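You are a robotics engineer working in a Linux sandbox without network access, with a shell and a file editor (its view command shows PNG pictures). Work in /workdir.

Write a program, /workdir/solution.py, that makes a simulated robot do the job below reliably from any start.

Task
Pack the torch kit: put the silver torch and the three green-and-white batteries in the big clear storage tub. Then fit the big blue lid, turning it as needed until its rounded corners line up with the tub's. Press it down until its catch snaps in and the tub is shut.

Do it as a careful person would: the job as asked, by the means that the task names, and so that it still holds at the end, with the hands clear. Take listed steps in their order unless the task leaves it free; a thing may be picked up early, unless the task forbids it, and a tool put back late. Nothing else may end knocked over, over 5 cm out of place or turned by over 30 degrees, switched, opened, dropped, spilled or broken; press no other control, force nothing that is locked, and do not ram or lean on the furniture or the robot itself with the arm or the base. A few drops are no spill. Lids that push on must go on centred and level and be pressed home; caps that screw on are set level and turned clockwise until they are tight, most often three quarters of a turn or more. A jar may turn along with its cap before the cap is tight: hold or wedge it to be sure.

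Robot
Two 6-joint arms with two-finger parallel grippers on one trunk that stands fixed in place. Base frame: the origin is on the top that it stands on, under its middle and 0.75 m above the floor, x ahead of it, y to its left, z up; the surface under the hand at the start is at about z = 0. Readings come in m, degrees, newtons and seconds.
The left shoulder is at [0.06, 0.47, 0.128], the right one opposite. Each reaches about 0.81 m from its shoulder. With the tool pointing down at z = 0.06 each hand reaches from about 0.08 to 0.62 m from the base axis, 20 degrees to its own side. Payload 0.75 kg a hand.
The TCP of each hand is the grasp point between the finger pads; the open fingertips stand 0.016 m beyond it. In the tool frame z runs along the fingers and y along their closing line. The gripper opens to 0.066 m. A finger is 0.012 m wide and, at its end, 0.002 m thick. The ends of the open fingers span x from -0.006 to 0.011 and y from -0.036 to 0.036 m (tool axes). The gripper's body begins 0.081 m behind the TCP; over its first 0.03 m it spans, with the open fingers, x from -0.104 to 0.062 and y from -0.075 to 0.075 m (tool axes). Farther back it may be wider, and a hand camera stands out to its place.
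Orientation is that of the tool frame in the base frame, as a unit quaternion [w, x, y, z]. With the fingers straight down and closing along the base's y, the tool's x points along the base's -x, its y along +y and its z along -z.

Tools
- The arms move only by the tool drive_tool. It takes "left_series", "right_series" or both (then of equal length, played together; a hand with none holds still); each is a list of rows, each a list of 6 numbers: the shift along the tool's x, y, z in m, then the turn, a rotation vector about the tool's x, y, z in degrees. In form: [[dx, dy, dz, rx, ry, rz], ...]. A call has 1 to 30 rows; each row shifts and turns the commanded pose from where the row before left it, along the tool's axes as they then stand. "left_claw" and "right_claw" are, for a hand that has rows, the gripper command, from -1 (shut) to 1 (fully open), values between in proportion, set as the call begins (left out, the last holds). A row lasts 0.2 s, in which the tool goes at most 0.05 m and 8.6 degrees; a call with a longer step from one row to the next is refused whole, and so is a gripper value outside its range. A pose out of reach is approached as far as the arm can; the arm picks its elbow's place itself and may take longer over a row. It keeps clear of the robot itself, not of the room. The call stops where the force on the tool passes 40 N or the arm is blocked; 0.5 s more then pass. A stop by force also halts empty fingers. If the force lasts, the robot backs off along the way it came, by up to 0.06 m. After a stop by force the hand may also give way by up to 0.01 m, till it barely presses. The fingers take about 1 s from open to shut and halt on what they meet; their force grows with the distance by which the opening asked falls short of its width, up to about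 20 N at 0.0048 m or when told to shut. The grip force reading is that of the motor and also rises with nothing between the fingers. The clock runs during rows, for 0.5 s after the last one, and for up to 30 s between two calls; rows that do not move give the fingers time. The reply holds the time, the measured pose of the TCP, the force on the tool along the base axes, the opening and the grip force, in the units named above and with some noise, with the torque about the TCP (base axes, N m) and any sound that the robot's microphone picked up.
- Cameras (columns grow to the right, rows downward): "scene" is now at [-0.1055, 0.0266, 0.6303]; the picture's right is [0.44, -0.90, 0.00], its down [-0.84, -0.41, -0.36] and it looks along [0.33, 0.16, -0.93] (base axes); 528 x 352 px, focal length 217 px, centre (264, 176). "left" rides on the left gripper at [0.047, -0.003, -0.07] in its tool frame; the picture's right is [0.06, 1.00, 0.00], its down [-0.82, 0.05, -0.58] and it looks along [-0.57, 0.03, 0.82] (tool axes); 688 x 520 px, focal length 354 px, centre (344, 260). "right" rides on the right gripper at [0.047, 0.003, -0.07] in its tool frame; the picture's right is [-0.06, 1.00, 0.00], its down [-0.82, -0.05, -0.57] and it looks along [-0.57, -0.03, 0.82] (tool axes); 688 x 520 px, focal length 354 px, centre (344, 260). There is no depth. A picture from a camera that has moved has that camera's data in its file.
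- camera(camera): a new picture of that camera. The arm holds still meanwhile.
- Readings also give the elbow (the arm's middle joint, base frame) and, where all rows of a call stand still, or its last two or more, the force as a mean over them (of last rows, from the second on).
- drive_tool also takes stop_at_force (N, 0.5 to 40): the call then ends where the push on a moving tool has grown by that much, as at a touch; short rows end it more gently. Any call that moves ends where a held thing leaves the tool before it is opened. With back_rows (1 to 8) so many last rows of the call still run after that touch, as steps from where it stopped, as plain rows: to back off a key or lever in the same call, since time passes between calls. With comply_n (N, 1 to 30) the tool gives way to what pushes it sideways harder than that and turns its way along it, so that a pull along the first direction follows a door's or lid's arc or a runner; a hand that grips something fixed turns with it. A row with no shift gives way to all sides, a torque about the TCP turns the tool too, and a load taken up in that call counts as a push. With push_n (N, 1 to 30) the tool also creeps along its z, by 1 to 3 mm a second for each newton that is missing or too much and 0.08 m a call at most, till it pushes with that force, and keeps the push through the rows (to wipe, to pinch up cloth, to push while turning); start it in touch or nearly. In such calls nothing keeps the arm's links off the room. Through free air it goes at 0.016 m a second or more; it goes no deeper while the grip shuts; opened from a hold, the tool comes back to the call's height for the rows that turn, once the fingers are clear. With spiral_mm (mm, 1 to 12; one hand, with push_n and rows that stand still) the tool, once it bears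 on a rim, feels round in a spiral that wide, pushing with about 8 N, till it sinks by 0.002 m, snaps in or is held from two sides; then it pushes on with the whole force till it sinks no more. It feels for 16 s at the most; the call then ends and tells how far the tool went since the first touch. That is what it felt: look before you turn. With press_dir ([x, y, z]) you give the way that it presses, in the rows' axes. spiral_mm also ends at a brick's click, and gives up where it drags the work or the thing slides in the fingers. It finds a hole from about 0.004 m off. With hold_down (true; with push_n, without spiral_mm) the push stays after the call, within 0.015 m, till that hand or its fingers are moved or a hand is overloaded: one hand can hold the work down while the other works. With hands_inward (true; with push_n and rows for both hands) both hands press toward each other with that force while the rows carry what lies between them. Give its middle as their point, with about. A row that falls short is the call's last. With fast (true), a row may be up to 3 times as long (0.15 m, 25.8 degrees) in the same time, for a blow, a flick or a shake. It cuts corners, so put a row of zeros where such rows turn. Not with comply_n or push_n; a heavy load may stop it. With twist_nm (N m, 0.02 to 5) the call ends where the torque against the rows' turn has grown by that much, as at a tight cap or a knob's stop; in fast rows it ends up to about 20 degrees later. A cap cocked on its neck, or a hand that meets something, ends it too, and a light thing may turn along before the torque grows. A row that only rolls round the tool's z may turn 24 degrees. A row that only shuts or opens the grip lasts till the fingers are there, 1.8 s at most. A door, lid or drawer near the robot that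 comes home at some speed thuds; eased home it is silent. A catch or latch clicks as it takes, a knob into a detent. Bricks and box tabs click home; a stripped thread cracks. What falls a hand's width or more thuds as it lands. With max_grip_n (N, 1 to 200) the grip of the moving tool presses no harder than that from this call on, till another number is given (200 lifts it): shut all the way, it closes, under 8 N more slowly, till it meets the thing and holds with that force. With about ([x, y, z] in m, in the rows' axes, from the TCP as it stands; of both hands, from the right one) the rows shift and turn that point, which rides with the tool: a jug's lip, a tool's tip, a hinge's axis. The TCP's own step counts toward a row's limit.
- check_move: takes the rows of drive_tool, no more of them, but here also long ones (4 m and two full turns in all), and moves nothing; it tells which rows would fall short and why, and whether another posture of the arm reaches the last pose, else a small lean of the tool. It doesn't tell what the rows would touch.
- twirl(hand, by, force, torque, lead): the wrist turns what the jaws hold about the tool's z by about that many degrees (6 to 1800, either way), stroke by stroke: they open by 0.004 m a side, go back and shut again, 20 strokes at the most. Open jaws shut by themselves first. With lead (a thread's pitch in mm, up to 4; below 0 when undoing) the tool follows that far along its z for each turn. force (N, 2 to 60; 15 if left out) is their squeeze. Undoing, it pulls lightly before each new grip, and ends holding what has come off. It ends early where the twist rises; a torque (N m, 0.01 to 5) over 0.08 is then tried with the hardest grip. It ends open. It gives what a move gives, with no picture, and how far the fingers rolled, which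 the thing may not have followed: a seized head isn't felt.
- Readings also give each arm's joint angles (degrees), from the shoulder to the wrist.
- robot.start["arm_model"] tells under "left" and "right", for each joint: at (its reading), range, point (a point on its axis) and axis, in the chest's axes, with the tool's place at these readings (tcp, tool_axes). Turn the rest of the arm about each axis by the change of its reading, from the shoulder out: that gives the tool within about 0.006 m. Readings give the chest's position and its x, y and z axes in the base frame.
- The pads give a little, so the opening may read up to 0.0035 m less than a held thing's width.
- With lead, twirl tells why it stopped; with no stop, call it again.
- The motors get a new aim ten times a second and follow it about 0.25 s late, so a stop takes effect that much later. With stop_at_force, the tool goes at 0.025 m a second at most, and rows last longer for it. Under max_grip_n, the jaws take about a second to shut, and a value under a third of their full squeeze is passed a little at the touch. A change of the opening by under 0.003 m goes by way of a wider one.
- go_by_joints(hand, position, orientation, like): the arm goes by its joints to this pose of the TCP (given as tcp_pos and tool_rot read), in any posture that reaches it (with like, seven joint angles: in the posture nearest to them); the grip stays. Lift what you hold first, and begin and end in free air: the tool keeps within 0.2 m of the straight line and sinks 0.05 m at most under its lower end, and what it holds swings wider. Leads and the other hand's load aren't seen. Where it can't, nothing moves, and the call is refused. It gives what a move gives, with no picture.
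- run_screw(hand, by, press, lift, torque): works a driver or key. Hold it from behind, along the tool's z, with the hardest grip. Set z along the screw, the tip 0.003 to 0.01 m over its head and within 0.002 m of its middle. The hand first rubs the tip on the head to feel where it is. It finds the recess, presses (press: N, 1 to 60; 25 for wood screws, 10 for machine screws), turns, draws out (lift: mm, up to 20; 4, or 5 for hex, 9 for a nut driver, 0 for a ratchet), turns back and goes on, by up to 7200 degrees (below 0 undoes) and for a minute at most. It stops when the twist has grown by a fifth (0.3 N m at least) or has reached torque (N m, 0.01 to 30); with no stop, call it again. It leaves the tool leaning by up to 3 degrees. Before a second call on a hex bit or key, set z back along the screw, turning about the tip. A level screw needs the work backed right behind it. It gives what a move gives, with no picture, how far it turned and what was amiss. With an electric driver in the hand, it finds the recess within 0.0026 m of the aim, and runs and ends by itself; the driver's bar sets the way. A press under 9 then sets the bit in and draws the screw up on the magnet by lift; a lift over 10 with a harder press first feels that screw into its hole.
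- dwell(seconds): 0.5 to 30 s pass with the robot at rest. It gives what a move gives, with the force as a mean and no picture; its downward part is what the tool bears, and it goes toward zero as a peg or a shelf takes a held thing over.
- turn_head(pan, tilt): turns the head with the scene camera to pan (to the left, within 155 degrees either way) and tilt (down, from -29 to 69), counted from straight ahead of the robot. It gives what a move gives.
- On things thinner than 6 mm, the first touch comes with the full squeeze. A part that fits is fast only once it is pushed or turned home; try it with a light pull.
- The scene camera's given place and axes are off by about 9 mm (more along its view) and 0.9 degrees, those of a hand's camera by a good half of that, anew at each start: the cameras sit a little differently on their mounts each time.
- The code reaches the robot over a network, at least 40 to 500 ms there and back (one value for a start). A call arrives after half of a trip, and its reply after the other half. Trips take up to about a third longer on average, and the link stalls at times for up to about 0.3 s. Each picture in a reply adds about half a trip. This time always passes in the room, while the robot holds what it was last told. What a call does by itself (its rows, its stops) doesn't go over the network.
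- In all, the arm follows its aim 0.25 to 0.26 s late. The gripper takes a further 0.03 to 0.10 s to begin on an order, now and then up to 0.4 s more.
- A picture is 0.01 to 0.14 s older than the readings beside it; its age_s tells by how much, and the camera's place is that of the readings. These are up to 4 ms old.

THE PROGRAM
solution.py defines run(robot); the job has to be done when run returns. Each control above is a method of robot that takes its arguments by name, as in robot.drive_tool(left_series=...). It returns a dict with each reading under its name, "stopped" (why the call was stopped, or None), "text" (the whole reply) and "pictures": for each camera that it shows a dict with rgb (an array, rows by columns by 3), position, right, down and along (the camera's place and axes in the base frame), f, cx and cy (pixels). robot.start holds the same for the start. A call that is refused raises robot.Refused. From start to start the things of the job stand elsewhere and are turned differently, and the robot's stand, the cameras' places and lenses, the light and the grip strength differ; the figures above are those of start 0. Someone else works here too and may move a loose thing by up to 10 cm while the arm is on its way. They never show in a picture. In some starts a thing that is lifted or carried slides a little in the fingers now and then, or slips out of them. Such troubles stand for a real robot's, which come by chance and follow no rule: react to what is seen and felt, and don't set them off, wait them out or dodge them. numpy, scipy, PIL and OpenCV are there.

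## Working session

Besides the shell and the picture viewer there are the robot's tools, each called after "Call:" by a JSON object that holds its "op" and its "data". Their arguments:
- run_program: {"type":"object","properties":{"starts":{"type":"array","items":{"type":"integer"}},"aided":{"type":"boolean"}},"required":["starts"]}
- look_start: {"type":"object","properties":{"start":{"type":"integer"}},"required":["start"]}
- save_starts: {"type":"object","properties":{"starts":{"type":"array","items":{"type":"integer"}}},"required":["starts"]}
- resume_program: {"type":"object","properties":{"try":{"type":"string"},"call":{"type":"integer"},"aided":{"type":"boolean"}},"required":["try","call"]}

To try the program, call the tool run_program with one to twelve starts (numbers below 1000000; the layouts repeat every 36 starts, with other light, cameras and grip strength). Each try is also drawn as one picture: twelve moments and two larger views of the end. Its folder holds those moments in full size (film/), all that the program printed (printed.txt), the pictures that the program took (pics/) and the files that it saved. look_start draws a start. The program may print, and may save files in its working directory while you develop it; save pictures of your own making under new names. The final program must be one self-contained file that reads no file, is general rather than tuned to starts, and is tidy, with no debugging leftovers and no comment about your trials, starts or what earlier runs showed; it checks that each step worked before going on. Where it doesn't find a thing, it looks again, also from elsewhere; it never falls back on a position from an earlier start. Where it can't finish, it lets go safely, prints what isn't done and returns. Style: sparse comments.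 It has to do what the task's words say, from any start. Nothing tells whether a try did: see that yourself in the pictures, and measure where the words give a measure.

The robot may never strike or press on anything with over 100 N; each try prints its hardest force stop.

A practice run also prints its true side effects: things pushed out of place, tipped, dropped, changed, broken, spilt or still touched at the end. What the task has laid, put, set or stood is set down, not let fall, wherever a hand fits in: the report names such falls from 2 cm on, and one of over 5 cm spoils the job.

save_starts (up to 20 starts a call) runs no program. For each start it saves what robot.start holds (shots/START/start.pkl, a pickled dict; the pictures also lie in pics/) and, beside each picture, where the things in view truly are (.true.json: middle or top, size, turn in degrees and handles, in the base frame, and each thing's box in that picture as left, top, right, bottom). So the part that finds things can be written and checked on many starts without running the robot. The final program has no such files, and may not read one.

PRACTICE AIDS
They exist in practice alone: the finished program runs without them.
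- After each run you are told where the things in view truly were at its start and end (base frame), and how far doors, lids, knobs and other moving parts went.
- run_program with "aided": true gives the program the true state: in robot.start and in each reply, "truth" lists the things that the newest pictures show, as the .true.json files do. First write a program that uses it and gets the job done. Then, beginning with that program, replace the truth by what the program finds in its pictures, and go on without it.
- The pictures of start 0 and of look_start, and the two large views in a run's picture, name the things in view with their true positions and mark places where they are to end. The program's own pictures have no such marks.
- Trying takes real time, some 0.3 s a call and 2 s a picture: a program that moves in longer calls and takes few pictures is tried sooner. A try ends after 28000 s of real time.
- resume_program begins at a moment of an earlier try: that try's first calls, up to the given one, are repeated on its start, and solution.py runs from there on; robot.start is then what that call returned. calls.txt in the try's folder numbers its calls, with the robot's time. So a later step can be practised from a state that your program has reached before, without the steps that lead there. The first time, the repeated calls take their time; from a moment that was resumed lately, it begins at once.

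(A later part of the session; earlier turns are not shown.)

Call:
{"op": "run_program", "data": {"starts": [1,5,35,15,18,20,24,26], "aided": true}}

```text
start 1: the program ran to its end; ended at 853 s after 376 calls; force stops 0; side effects: none; picture: runs/034_start1/film.png
truly, at the start (base frame, m): torch middle [0.231, 0.256, 0.022], turned -16.0 degrees; clear storage tub middle [0.191, 0.07, 0.054], turned -90.0 degrees; battery middle [0.047, 0.389, 0.007], turned 8.0 degrees; battery middle [0.309, 0.468, 0.007], turned -41.0 degrees; battery middle [0.184, 0.393, 0.007], turned 54.0 degrees; blue tub lid middle [0.191, -0.22, 0.007], turned -90.0 degrees; eraser middle [0.241, 0.45, 0.006], turned -90.0 degrees
truly, at the end (base frame, m): clear storage tub middle [0.194, 0.065, 0.054], turned -89.0 degrees; eraser middle [0.241, 0.45, 0.006], turned -90.0 degrees; surface spray bottle middle [0.325, 0.62, 0.112], turned 0.0 degrees; battery middle [0.345, -0.538, 0.011], turned -90.0 degrees; pink battery box lid middle [0.37, -0.559, 0.028], turned to -0.0 degrees (shut 0.0, open 110.0); pink battery box middle [0.37, -0.559, 0.011], turned -90.0 degrees; battery middle [0.369, -0.585, 0.011], turned -93.0 degrees; battery middle [0.396, -0.548, 0.011], turned -89.0 degrees; gift box lid middle [0.26, 0.82, 0.087], turned -84.0 degrees; blue tub lid middle [0.194, 0.065, 0.107], turned -89.0 degrees
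truly, parts that move: pink battery box lid turns from 0 (shut) to 110 (open) degrees: -0 at the start, -0 to -0 on the way, -0 at the end; surface spray bottle trigger turns from 0 (shut) to 20 (open) degrees: -0 at the start, -0 to -0 on the way, -0 at the end
The tub is shut.

start 5: the program ran to its end; ended at 776 s after 319 calls; force stops 0; side effects: none; picture: runs/034_start5/film.png
truly, at the start (base frame, m): torch middle [0.25, 0.284, 0.022], turned 63.0 degrees; clear storage tub middle [0.24, 0.062, 0.054], turned -90.0 degrees; battery middle [0.096, 0.374, 0.007], turned 59.0 degrees; battery middle [0.145, 0.337, 0.007], turned -82.0 degrees; battery middle [0.16, 0.449, 0.007], turned 52.0 degrees; surface spray bottle trigger middle [0.244, 0.57, 0.18], turned to -0.0 degrees (shut 0.0, open 20.0); surface spray bottle middle [0.275, 0.57, 0.112], turned 0.0 degrees; gift box lid middle [0.21, 0.77, 0.087], turned -84.0 degrees; pink battery box lid middle [0.32, -0.609, 0.028], turned to -0.0 degrees (shut 0.0, open 110.0); battery middle [0.295, -0.588, 0.011], turned -90.0 degrees; battery middle [0.319, -0.635, 0.011], turned -93.0 degrees; gift box middle [0.21, 0.77, 0.039], turned -84.0 degrees; pink battery box middle [0.32, -0.609, 0.011], turned -90.0 degrees; battery middle [0.346, -0.598, 0.011], turned -89.0 degrees; eraser middle [0.29, 0.442, 0.006], turned -90.0 degrees
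truly, at the end (base frame, m): torch middle [0.25, 0.052, 0.026], turned 139.0 degrees; clear storage tub middle [0.245, 0.056, 0.054], turned -89.0 degrees; battery middle [0.285, 0.111, 0.011], turned 38.0 degrees; battery middle [0.197, 0.026, 0.011], turned -127.0 degrees; battery middle [0.154, 0.453, 0.007], turned 52.0 degrees; eraser middle [0.29, 0.442, 0.006], turned -90.0 degrees; surface spray bottle trigger middle [0.244, 0.57, 0.18], turned to -0.0 degrees (shut 0.0, open 20.0); surface spray bottle middle [0.275, 0.57, 0.112], turned 0.0 degrees; battery middle [0.295, -0.588, 0.011], turned -90.0 degrees; pink battery box lid middle [0.32, -0.609, 0.028], turned to -0.0 degrees (shut 0.0, open 110.0); pink battery box middle [0.32, -0.609, 0.011], turned -90.0 degrees; battery middle [0.346, -0.598, 0.011], turned -89.0 degrees; battery middle [0.319, -0.635, 0.011], turned -93.0 degrees; gift box lid middle [0.21, 0.77, 0.087], turned -84.0 degrees; blue tub lid middle [0.24, -0.228, 0.007], turned -90.0 degrees; gift box middle [0.21, 0.77, 0.039], turned -84.0 degrees
truly, parts that move: surface spray bottle trigger turns from 0 (shut) to 20 (open) degrees: -0 at the start, -0 to -0 on the way, -0 at the end; pink battery box lid turns from 0 (shut) to 110 (open) degrees: -0 at the start, -0 to -0 on the way, -0 at the end
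Setback: no way to move the battery
Setback: no way to move the battery
Setback: no way to move the battery
Setback: no way to move the battery
Setback: no way to move the battery
Setback: no way to move the battery
Setback: no way to move the battery
Setback: no way to move the battery
Setback: no way to move the battery
Setback: no way to move the battery
Setback: no way to move the battery
too many setbacks

start 35: the program ran to its end; ended at 996 s after 388 calls; force stops 0; side effects: toy tub was pushed out of place; picture: runs/034_start35/film.png
truly, at the start (base frame, m): torch middle [0.279, 0.219, 0.022], turned 23.0 degrees; clear storage tub middle [0.203, 0.02, 0.054], turned -90.0 degrees; battery middle [0.125, 0.225, 0.007], turned 78.0 degrees; battery middle [0.154, 0.421, 0.007], turned 37.0 degrees; battery middle [0.081, 0.384, 0.007], turned -94.0 degrees; surface spray bottle trigger middle [0.244, 0.57, 0.18], turned to -0.0 degrees (shut 0.0, open 20.0); surface spray bottle middle [0.275, 0.57, 0.112], turned 0.0 degrees; gift box lid middle [0.21, 0.77, 0.087], turned -84.0 degrees; blue tub lid middle [0.203, -0.27, 0.007], turned -90.0 degrees; gift box middle [0.21, 0.77, 0.039], turned -84.0 degrees; eraser middle [0.253, 0.4, 0.006], turned -90.0 degrees
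truly, at the end (base frame, m): torch middle [0.136, 0.05, 0.022], turned 86.0 degrees; clear storage tub middle [0.103, -0.188, 0.054], turned -95.0 degrees; battery middle [0.243, -0.011, 0.007], turned -120.0 degrees; battery middle [0.048, -0.168, 0.011], turned -58.0 degrees; battery middle [0.091, -0.134, 0.011], turned -110.0 degrees; blue tub lid middle [0.187, -0.414, 0.007], turned -72.0 degrees; eraser middle [0.253, 0.4, 0.006], turned -90.0 degrees; battery middle [0.295, -0.588, 0.011], turned -90.0 degrees; pink battery box lid middle [0.32, -0.609, 0.028], turned to -0.0 degrees (shut 0.0, open 110.0); pink battery box middle [0.32, -0.609, 0.011], turned -90.0 degrees; battery middle [0.346, -0.598, 0.011], turned -89.0 degrees; battery middle [0.319, -0.635, 0.011], turned -93.0 degrees; surface spray bottle middle [0.275, 0.57, 0.112], turned 0.0 degrees
truly, parts that move: surface spray bottle trigger turns from 0 (shut) to 20 (open) degrees: -0 at the start, -0 to -0 on the way, -0 at the end; pink battery box lid turns from 0 (shut) to 110 (open) degrees: -0 at the start, -0 to -0 on the way, -0 at the end
Setback: no way to move the torch
Setback: no way to move the torch
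Setback: no way to move the torch
Setback: no way to move the torch
Setback: the fingers did not get to the battery
Setback: no way to move the torch
Setback: no way to move the torch
Setback: no way to move the torch
Setback: no way to move the torch
Setback: no way to move the torch
Setback: no way to move the torch
too many setbacks

start 15: the program ran to its end; ended at 643 s after 338 calls; force stops 0; side effects: none; picture: runs/034_start15/film.png
truly, at the start (base frame, m): torch middle [0.305, 0.153, 0.022], turned 170.0 degrees; clear storage tub middle [0.256, -0.03, 0.054], turned -90.0 degrees; battery middle [0.18, 0.214, 0.007], turned -66.0 degrees; battery middle [0.35, 0.277, 0.007], turned 110.0 degrees; battery middle [0.127, 0.258, 0.007], turned -127.0 degrees; surface spray bottle trigger middle [0.294, 0.52, 0.18], turned to -0.0 degrees (shut 0.0, open 20.0); eraser middle [0.306, 0.35, 0.006], turned -90.0 degrees; surface spray bottle middle [0.325, 0.52, 0.112], turned 0.0 degrees; blue tub lid middle [0.256, -0.32, 0.007], turned -90.0 degrees
truly, at the end (base frame, m): torch middle [0.262, -0.013, 0.026], turned 135.0 degrees; clear storage tub middle [0.258, -0.014, 0.054], turned -91.0 degrees; battery middle [0.321, 0.011, 0.011], turned -116.0 degrees; surface spray bottle trigger middle [0.294, 0.52, 0.18], turned to -0.0 degrees (shut 0.0, open 20.0); surface spray bottle middle [0.325, 0.52, 0.112], turned 0.0 degrees; eraser middle [0.306, 0.35, 0.006], turned -90.0 degrees; gift box lid middle [0.26, 0.72, 0.087], turned -84.0 degrees; battery middle [0.344, -0.638, 0.011], turned -90.0 degrees; pink battery box lid middle [0.37, -0.66, 0.028], turned to -0.0 degrees (shut 0.0, open 110.0); gift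 box middle [0.26, 0.72, 0.039], turned -84.0 degrees; pink battery box middle [0.37, -0.66, 0.011], turned -90.0 degrees; battery middle [0.396, -0.648, 0.011], turned -89.0 degrees; battery middle [0.369, -0.685, 0.011], turned -93.0 degrees
truly, parts that move: surface spray bottle trigger turns from 0 (shut) to 20 (open) degrees: -0 at the start, -0 to -0 on the way, -0 at the end; pink battery box lid turns from 0 (shut) to 110 (open) degrees: -0 at the start, -0 to -0 on the way, -0 at the end
The tub is shut.

start 18: the program ran to its end; ended at 673 s after 263 calls; force stops 0; side effects: none; picture: runs/034_start18/film.png
truly, at the start (base frame, m): torch middle [0.249, 0.258, 0.022], turned 2.0 degrees; clear storage tub middle [0.29, 0.099, 0.054], turned -90.0 degrees; battery middle [0.127, 0.279, 0.007], turned 59.0 degrees; battery middle [0.221, 0.326, 0.007], turned 126.0 degrees; battery middle [0.16, 0.411, 0.007], turned 169.0 degrees; blue tub lid middle [0.29, -0.191, 0.007], turned -90.0 degrees; surface spray bottle trigger middle [0.294, 0.57, 0.18], turned to -0.0 degrees (shut 0.0, open 20.0); eraser middle [0.34, 0.479, 0.006], turned -90.0 degrees; surface spray bottle middle [0.325, 0.57, 0.112], turned 0.0 degrees
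truly, at the end (base frame, m): clear storage tub middle [0.297, 0.092, 0.054], turned -90.0 degrees; surface spray bottle trigger middle [0.294, 0.57, 0.18], turned to -0.0 degrees (shut 0.0, open 20.0); surface spray bottle middle [0.325, 0.57, 0.112], turned 0.0 degrees; eraser middle [0.34, 0.479, 0.006], turned -90.0 degrees; battery middle [0.345, -0.588, 0.011], turned -90.0 degrees; pink battery box lid middle [0.37, -0.609, 0.028], turned to -0.0 degrees (shut 0.0, open 110.0); gift box lid middle [0.26, 0.77, 0.087], turned -84.0 degrees; pink battery box middle [0.37, -0.609, 0.011], turned -90.0 degrees; battery middle [0.396, -0.598, 0.011], turned -89.0 degrees; battery middle [0.369, -0.635, 0.011], turned -93.0 degrees; gift box middle [0.26, 0.77, 0.039], turned -84.0 degrees; blue tub lid middle [0.298, 0.092, 0.107], turned -90.0 degrees
truly, parts that move: surface spray bottle trigger turns from 0 (shut) to 20 (open) degrees: -0 at the start, -0 to -0 on the way, -0 at the end; pink battery box lid turns from 0 (shut) to 110 (open) degrees: -0 at the start, -0 to -0 on the way, -0 at the end
The tub is shut.

start 20: the program ran to its end; ended at 616 s after 263 calls; force stops 0; side effects: none; picture: runs/034_start20/film.png
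truly, at the start (base frame, m): torch middle [0.336, 0.163, 0.022], turned -160.0 degrees; clear storage tub middle [0.244, -0.058, 0.054], turned -99.0 degrees; battery middle [0.133, 0.161, 0.007], turned -117.0 degrees; battery middle [0.274, 0.333, 0.007], turned -113.0 degrees; battery middle [0.267, 0.39, 0.007], turned -176.0 degrees; eraser middle [0.34, 0.293, 0.006], turned -90.0 degrees; surface spray bottle trigger middle [0.294, 0.57, 0.18], turned to -0.0 degrees (shut 0.0, open 20.0); blue tub lid middle [0.29, -0.377, 0.007], turned -90.0 degrees; surface spray bottle middle [0.325, 0.57, 0.112], turned 0.0 degrees
truly, at the end (base frame, m): torch middle [0.251, -0.054, 0.026], turned -128.0 degrees; clear storage tub middle [0.242, -0.055, 0.054], turned -97.0 degrees; battery middle [0.186, -0.011, 0.011], turned 88.0 degrees; battery middle [0.306, -0.11, 0.011], turned 30.0 degrees; surface spray bottle trigger middle [0.294, 0.57, 0.18], turned to -0.0 degrees (shut 0.0, open 20.0); surface spray bottle middle [0.325, 0.57, 0.112], turned 0.0 degrees; battery middle [0.344, -0.588, 0.011], turned -90.0 degrees; pink battery box lid middle [0.37, -0.61, 0.028], turned to -0.0 degrees (shut 0.0, open 110.0); gift box lid middle [0.26, 0.77, 0.087], turned -84.0 degrees; pink battery box middle [0.37, -0.61, 0.011], turned -90.0 degrees; eraser middle [0.34, 0.293, 0.006], turned -90.0 degrees; battery middle [0.396, -0.598, 0.011], turned -89.0 degrees; battery middle [0.369, -0.635, 0.011], turned -93.0 degrees; gift box middle [0.26, 0.77, 0.039], turned -84.0 degrees
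truly, parts that move: surface spray bottle trigger turns from 0 (shut) to 20 (open) degrees: -0 at the start, -0 to -0 on the way, -0 at the end; pink battery box lid turns from 0 (shut) to 110 (open) degrees: -0 at the start, -0 to -0 on the way, -0 at the end; catch slides from 0 (shut) to 2 (open) mm: -0 at the start, -0 to -0 on the way, -0 at the end
Setback: the torch is not under the hand
The tub is shut.

start 24: the program ran to its end; ended at 679 s after 331 calls; force stops 0; side effects: none; picture: runs/034_start24/film.png
truly, at the start (base frame, m): torch middle [0.28, 0.232, 0.022], turned -90.0 degrees; clear storage tub middle [0.29, 0.032, 0.054], turned -90.0 degrees; battery middle [0.263, 0.441, 0.007], turned -115.0 degrees; battery middle [0.201, 0.248, 0.007], turned -60.0 degrees; battery middle [0.159, 0.415, 0.007], turned 160.0 degrees; blue tub lid middle [0.29, -0.258, 0.007], turned -90.0 degrees
truly, at the end (base frame, m): clear storage tub middle [0.29, 0.033, 0.054], turned -90.0 degrees; surface spray bottle trigger middle [0.294, 0.52, 0.18], turned to -0.0 degrees (shut 0.0, open 20.0); surface spray bottle middle [0.325, 0.52, 0.112], turned 0.0 degrees; eraser middle [0.34, 0.412, 0.006], turned -90.0 degrees; gift box lid middle [0.26, 0.72, 0.087], turned -84.0 degrees; battery middle [0.345, -0.638, 0.011], turned -90.0 degrees; gift box middle [0.26, 0.72, 0.039], turned -84.0 degrees; pink battery box lid middle [0.37, -0.659, 0.028], turned to -0.0 degrees (shut 0.0, open 110.0); pink battery box middle [0.37, -0.659, 0.011], turned -90.0 degrees; battery middle [0.396, -0.648, 0.011], turned -89.0 degrees; battery middle [0.369, -0.685, 0.011], turned -93.0 degrees
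truly, parts that move: pink battery box lid turns from 0 (shut) to 110 (open) degrees: -0 at the start, -0 to -0 on the way, -0 at the end; surface spray bottle trigger turns from 0 (shut) to 20 (open) degrees: -0 at the start, -0 to -0 on the way, -0 at the end
The tub is shut.

start 26: the program ran to its end; ended at 635 s after 320 calls; force stops 0; side effects: none; picture: runs/034_start26/film.png
truly, at the start (base frame, m): torch middle [0.22, 0.22, 0.022], turned -90.0 degrees; clear storage tub middle [0.23, 0.02, 0.054], turned -90.0 degrees; battery middle [0.156, 0.185, 0.007], turned 93.0 degrees; battery middle [0.346, 0.382, 0.007], turned -120.0 degrees; battery middle [0.226, 0.401, 0.007], turned -173.0 degrees; surface spray bottle trigger middle [0.294, 0.57, 0.18], turned to -0.0 degrees (shut 0.0, open 20.0); pink battery box lid middle [0.37, -0.609, 0.028], turned to -0.0 degrees (shut 0.0, open 110.0); eraser middle [0.28, 0.4, 0.006], turned -90.0 degrees; battery middle [0.345, -0.588, 0.011], turned -90.0 degrees; surface spray bottle middle [0.325, 0.57, 0.112], turned 0.0 degrees; battery middle [0.396, -0.598, 0.011], turned -89.0 degrees; pink battery box middle [0.37, -0.609, 0.011], turned -90.0 degrees; battery middle [0.369, -0.635, 0.011], turned -93.0 degrees; blue tub lid middle [0.23, -0.27, 0.007], turned -90.0 degrees
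truly, at the end (base frame, m): clear storage tub middle [0.226, 0.012, 0.054], turned -90.0 degrees; surface spray bottle trigger middle [0.294, 0.57, 0.18], turned to -0.0 degrees (shut 0.0, open 20.0); surface spray bottle middle [0.325, 0.57, 0.112], turned 0.0 degrees; eraser middle [0.28, 0.4, 0.006], turned -90.0 degrees; battery middle [0.345, -0.588, 0.011], turned -90.0 degrees; pink battery box lid middle [0.37, -0.609, 0.028], turned to -0.0 degrees (shut 0.0, open 110.0); gift box lid middle [0.26, 0.77, 0.087], turned -84.0 degrees; pink battery box middle [0.37, -0.609, 0.011], turned -90.0 degrees; battery middle [0.396, -0.598, 0.011], turned -89.0 degrees; battery middle [0.369, -0.635, 0.011], turned -93.0 degrees; gift box middle [0.26, 0.77, 0.039], turned -84.0 degrees
truly, parts that move: surface spray bottle trigger turns from 0 (shut) to 20 (open) degrees: -0 at the start, -0 to -0 on the way, -0 at the end; pink battery box lid turns from 0 (shut) to 110 (open) degrees: -0 at the start, -0 to -0 on the way, -0 at the end
The tub is shut.
```

```bash
cd /workdir; grep -v "recover\|misfit" runs/034_start35/log.txt | sed -n '1,50p' | cut -c1-250 | sed -e 's/left elbow/e/g; s/array//g'
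```

```text
[  10 #4] find tub at [202.  19.   0.] err [-1.4 -0.6  0. ] yaw -0.2 sc 205.00
[ 139 #46]  tub moved 0.4 tub at [206.  20.  -0.] err [ 2.9 -0.4 -0. ] yaw -0.5 sc 205.00
[ 143 #50] find lid at [ 206. -273.   -0.] err [ 3.  -3.3 -0. ] yaw -0.2 sc 112.00
[ 146 #53] bearings tub at [206.  20.  -0.] err [ 2.9 -0.4 -0. ] yaw -0.5 sc 205.00 wall 0.385 [(20, ([261., 405.])), (4, ([283., 569.])), (18, ([256., 403.])), (4, ([275., 566.]))] resid [0.5 0.8 0.8 0.9 0.4 0.7 0.6 0.6 0.7 0.4 0
[ 146 #54] kit ['battery at [126. 225.   7.] err [ 0.7 -0.1  0. ] yaw -0.8 sc 0.71', 'battery at [ 83. 385.   7.] err [2.  1.3 0. ] yaw -0.5 sc 0.66', 'torch at [286. 218.  18.] err [ 7. -1.  0.] yaw 0.1 sc 0.65', 'battery at [157. 424.   7.] err [2.
[ 155 #57]  see l torch at [284. 216.  18.] err [ 5. -3.  0.] yaw -3.7 sc 0.75 el 51
[ 155 #57]  grip e 105 c0.3 lean 15 roll 7 w 0.0294 0.054 place e 64 c0.5 lean 15 roll 6 [189.5   9.6  23.3]
[ 164 #60]  agreement 0.68
[ 184 #71]  took w 0.0280 from-plan [ 1.5 -0.5  0.8] torch at [296. 226.  69.] err [ 5.5 -1.1  0.7] yaw -4.3 sc 0.75
[ 192 #76]  tub moved 140.7 tub at [150. -95.   0.] err [ 0.9 -1.6  0. ] yaw -1.1 sc 317.00
[ 198 #80]  tub moved 114.6 tub at [ 102. -193.    0.] err [ 1.7 -2.   0. ] yaw -1.5 sc 294.00
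[ 220 #89]  laid pos-plan [-0.8 -5.1 16.4] lean 15 F [0.7, -0.2, 3.6]
[ 228 #94]  see l torch at [139.  39.  18.] err [  2.6 -10.8   0. ] yaw -2.3 sc 0.63 el 68
[ 228 #94] Setback: no way to move the torch
[ 245 #98]  see l torch at [139.  47.  18.] err [ 2.6 -2.8  0. ] yaw -2.1 sc 0.78 el 69
[ 245 #98] Setback: no way to move the torch
[ 260 #102]  see l torch at [139.  49.  18.] err [ 2.6 -0.8  0. ] yaw -2.1 sc 0.78 el 70
[ 260 #102] Setback: no way to move the torch
[ 276 #106]  see l torch at [139.  49.  18.] err [ 2.6 -0.8  0. ] yaw -2.0 sc 0.78 el 68
[ 276 #106] Setback: no way to move the torch
[ 295 #110]  see l battery at [ 84. 384.   7.] err [3.2 0.  0. ] yaw -1.1 sc 0.75 el 56
[ 300 #113]  drag? ('e 116 c5.0 lean 44 roll 16', 0.032)
[ 300 #113]  shove None
[ 308 #116]  see l battery at [ 84. 385.   7.] err [2.8 1.2 0. ] yaw -0.1 sc 0.75 el 57
[ 313 #118]  drag? ('e 117 c5.3 lean 42 roll 8', 0.032)
[ 315 #121]  see l battery at [ 85. 385.   7.] err [3.5 1.2 0. ] yaw -0.7 sc 0.73 el 61
[ 344 #136]  dragged
[ 349 #139]  see l battery at [159. 421.   7.] err [5.1 0.1 0. ] yaw -1.4 sc 0.68 el 55
[ 353 #141]  drag? ('e 122 c5.8 lean 29 roll 8', 0.036)
[ 369 #143]  shove ('e 138 c0.4 lean 21 roll 0', 'e 123 c2.3 lean 24 roll 12', ([206., 447.,  19.]), ([ -0., -65.,   0.]))
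[ 374 #146]  see l battery at [129. 226.   7.] err [3.9 0.7 0. ] yaw -1.6 sc 0.77 el 85
[ 380 #149]  see l battery at [158. 421.   7.] err [ 4.4 -0.4  0. ] yaw 0.9 sc 0.66 el 65
[ 400 #151]  shove ('e 137 c0.4 lean 21 roll 0', 'e 123 c2.9 lean 31 roll 24', ([203., 446.,  21.]), ([  2., -65.,   0.]))
[ 406 #154]  see l battery at [128. 226.   7.] err [3.4 1.1 0. ] yaw -1.2 sc 0.75 el 45
[ 424 #163]  took w 0.0126 from-plan [-0.6 -1.3  1.5] battery at [132. 245.  60.] err [ 4.  -0.2  1.6] yaw 0.2 sc 0.77
[ 443 #171]  laid pos-plan [-0.2 -0.9 -0.9] lean 31 F [-1.5, 3.1, 3.2]
[ 482 #186]  see l battery at [ 90. 353.   7.] err [ 3.7 -1.6  0. ] yaw 1.4 sc 0.73 el 63
[ 486 #188]  drag? ('e 119 c0.8 lean 35 roll 0', 0.032)
[ 486 #193]  grip e 121 c0.9 lean 27 roll 0 w 0.014 0.032 place e 88 c3.6 lean 28 roll 0 [207.6 -16.3  17. ]
[ 501 #196]  see l battery at [ 89. 355.   7.] err [ 3.3 -0.3  0. ] yaw 0.5 sc 0.82 el 76
[ 523 #207]  took w 0.0129 from-plan [-1.4  1.2 -1.3] battery at [ 97. 331.  56.] err [3.5 1.8 0.4] yaw -0.7 sc 0.73
[ 548 #216]  laid pos-plan [ 1.1 -5.4  2.8] lean 29 F [-6.5, 13.8, 6.6]
[ 565 #222]  see l battery at [150. 385.   7.] err [3.9 0.5 0. ] yaw -1.2 sc 0.75 el 57
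[ 571 #224]  drag? ('e 116 c1.8 lean 35 roll 0', 0.032)
[ 571 #229]  grip e 124 c2.1 lean 21 roll 0 w 0.014 0.032 place e 59 c3.4 lean 21 roll 2 [257.  -51.8  17.4]
[ 582 #232]  see l battery at [150. 386.   7.] err [3.8 1.1 0. ] yaw -0.1 sc 0.78 el 81
[ 601 #243]  took w 0.0129 from-plan [-0.7 -0.8 -1.4] battery at [167. 376.  58.] err [2.5 2.3 7.8] yaw 0.7 sc 0.75
[ 625 #253]  laid pos-plan [-0.2 -0.9  1.9] lean 21 F [-2.9, 3.4, 2.2]
[ 638 #258]  see l battery at [127. 227.   7.] err [4.  1.3 0. ] yaw -3.3 sc 0.77 el 65
[ 638 #258]  grip e 115 c0.2 lean 7 roll 0 w 0.014 0.032 place e 56 c3.7 lean 7 roll 3 [249.6 -10.4  17.1]
```

View /workdir/runs/034_start35/film.png

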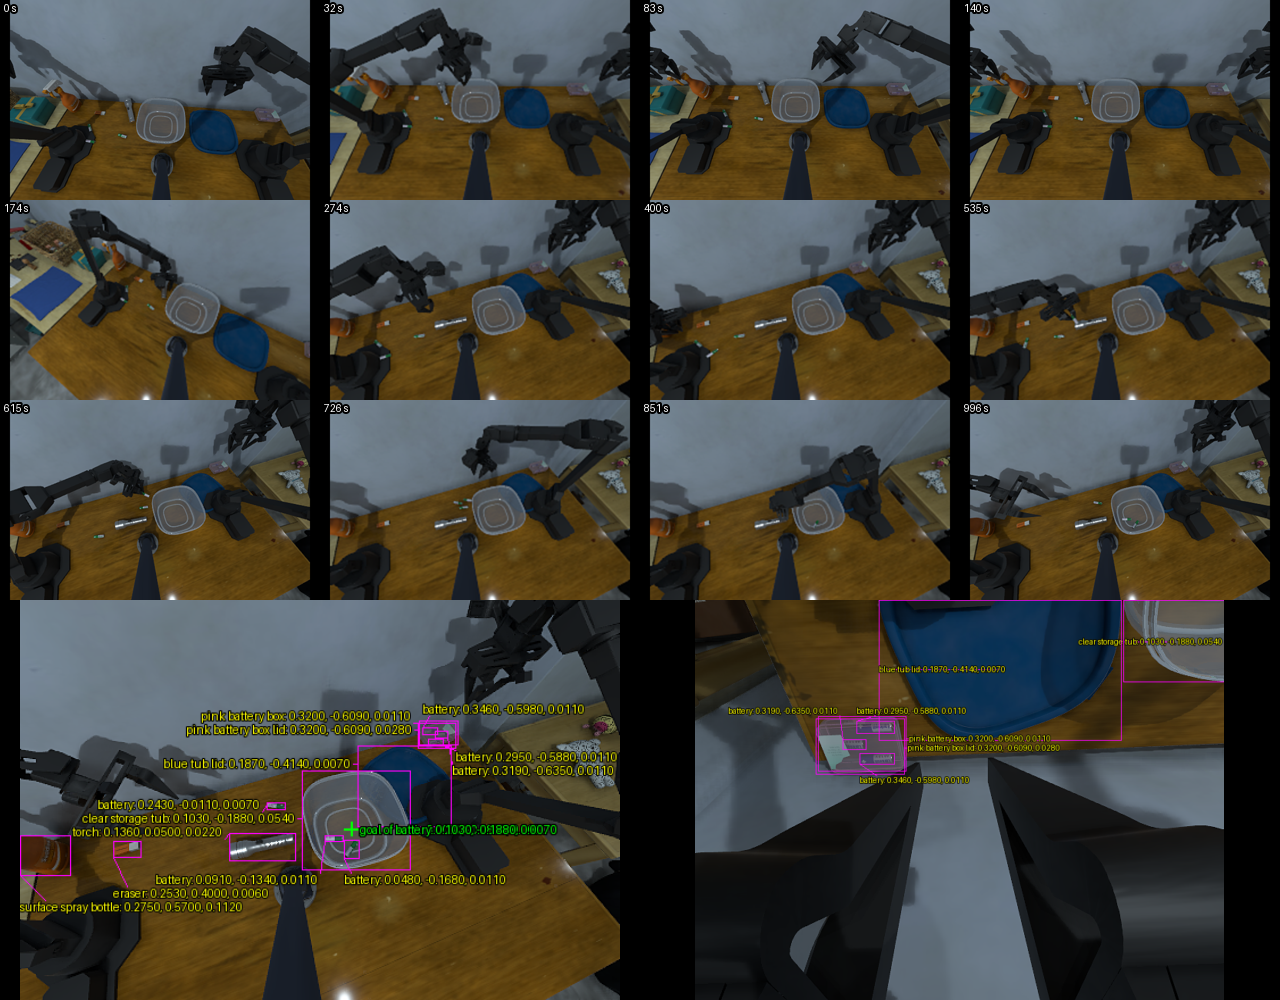

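```bash
cd /workdir; ls; ls dev runs | head -120; wc -l src/*; cat /tmp/ed.py
```

```text
dev
mk.sh
pics
runs
shots
solution.py
src
start0
dev:
ba.pkl
ba.py
ba2.py
ck.py
col.py
crop.py
db.py
dbg.py
e1.py
e10.py
e11.py
e2.py
e3.py
e4.py
e5.py
e6.py
e7.py
e8.py
e9.py
fit0.py
fric.py
hand.py
hang.py
kin0.py
lay.py
lg.sh
lw.py
m.png
m2.png
mont.py
near.py
off.py
off2.py
ov.py
ov.txt
ov0.png
ov1.png
ov2.png
ov2.py
ov3.png
pl.py
rect.py
rep.py
sag1.py
sag2.py
sag3.py
sc4.py
sc5.py
sc6.py
selfc.py
selfc2.py
selfc3.py
sh.py
slack.py
t1.py
t2.py
t_cal.py
t_cal2.py
t_scene.py
t_self.py
t_wall.py
tilt.py
trk.py
why.py
why2.py
x1.py
x2.py
x3.py
x4.py
xlib.py

runs:
003_start1
004_start1
006_start1
007_start1
008_start2
009_start2
010_start2
011_start1
012_start2
013_start2
014_start2
015_start6
016_start6
017_start2
018_start2
019_start2
019_start6
020_start6
021_start6
022_start6
023_start13
023_start2
023_start7
024_start13
025_start13
026_start1
026_start13
026_start2
026_start25
026_start33
026_start35
026_start4
026_start5
027_start0
027_start1
027_start11
027_start13
027_start33
027_start35
027_start4
027_start5
028_start0
028_start1
028_start11
028_start13
028_start25
028_start35
  160 src/a_geom.py
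  430 src/b_vision.py
  156 src/c_room.py
  306 src/d_arm.py
  180 src/e_plan.py
  648 src/f_job.py
 1880 total
def sub(f,a,b,n=1):
    s=open(f).read(); assert s.count(a)>=1,(f,a); open(f,'w').write(s.replace(a,b) if n==0 else s.replace(a,b,n))
def between(f,a,b,new):
    s=open(f).read(); i=s.index(a); j=s.index(b,i) if b else len(s); open(f,'w').write(s[:i]+new+s[j:])
A,B,c,d,e,f=['src/'+n for n in ('a_geom.py','b_vision.py','c_room.py','d_arm.py','e_plan.py','f_job.py')]; dbg='dev/dbg.py'
```

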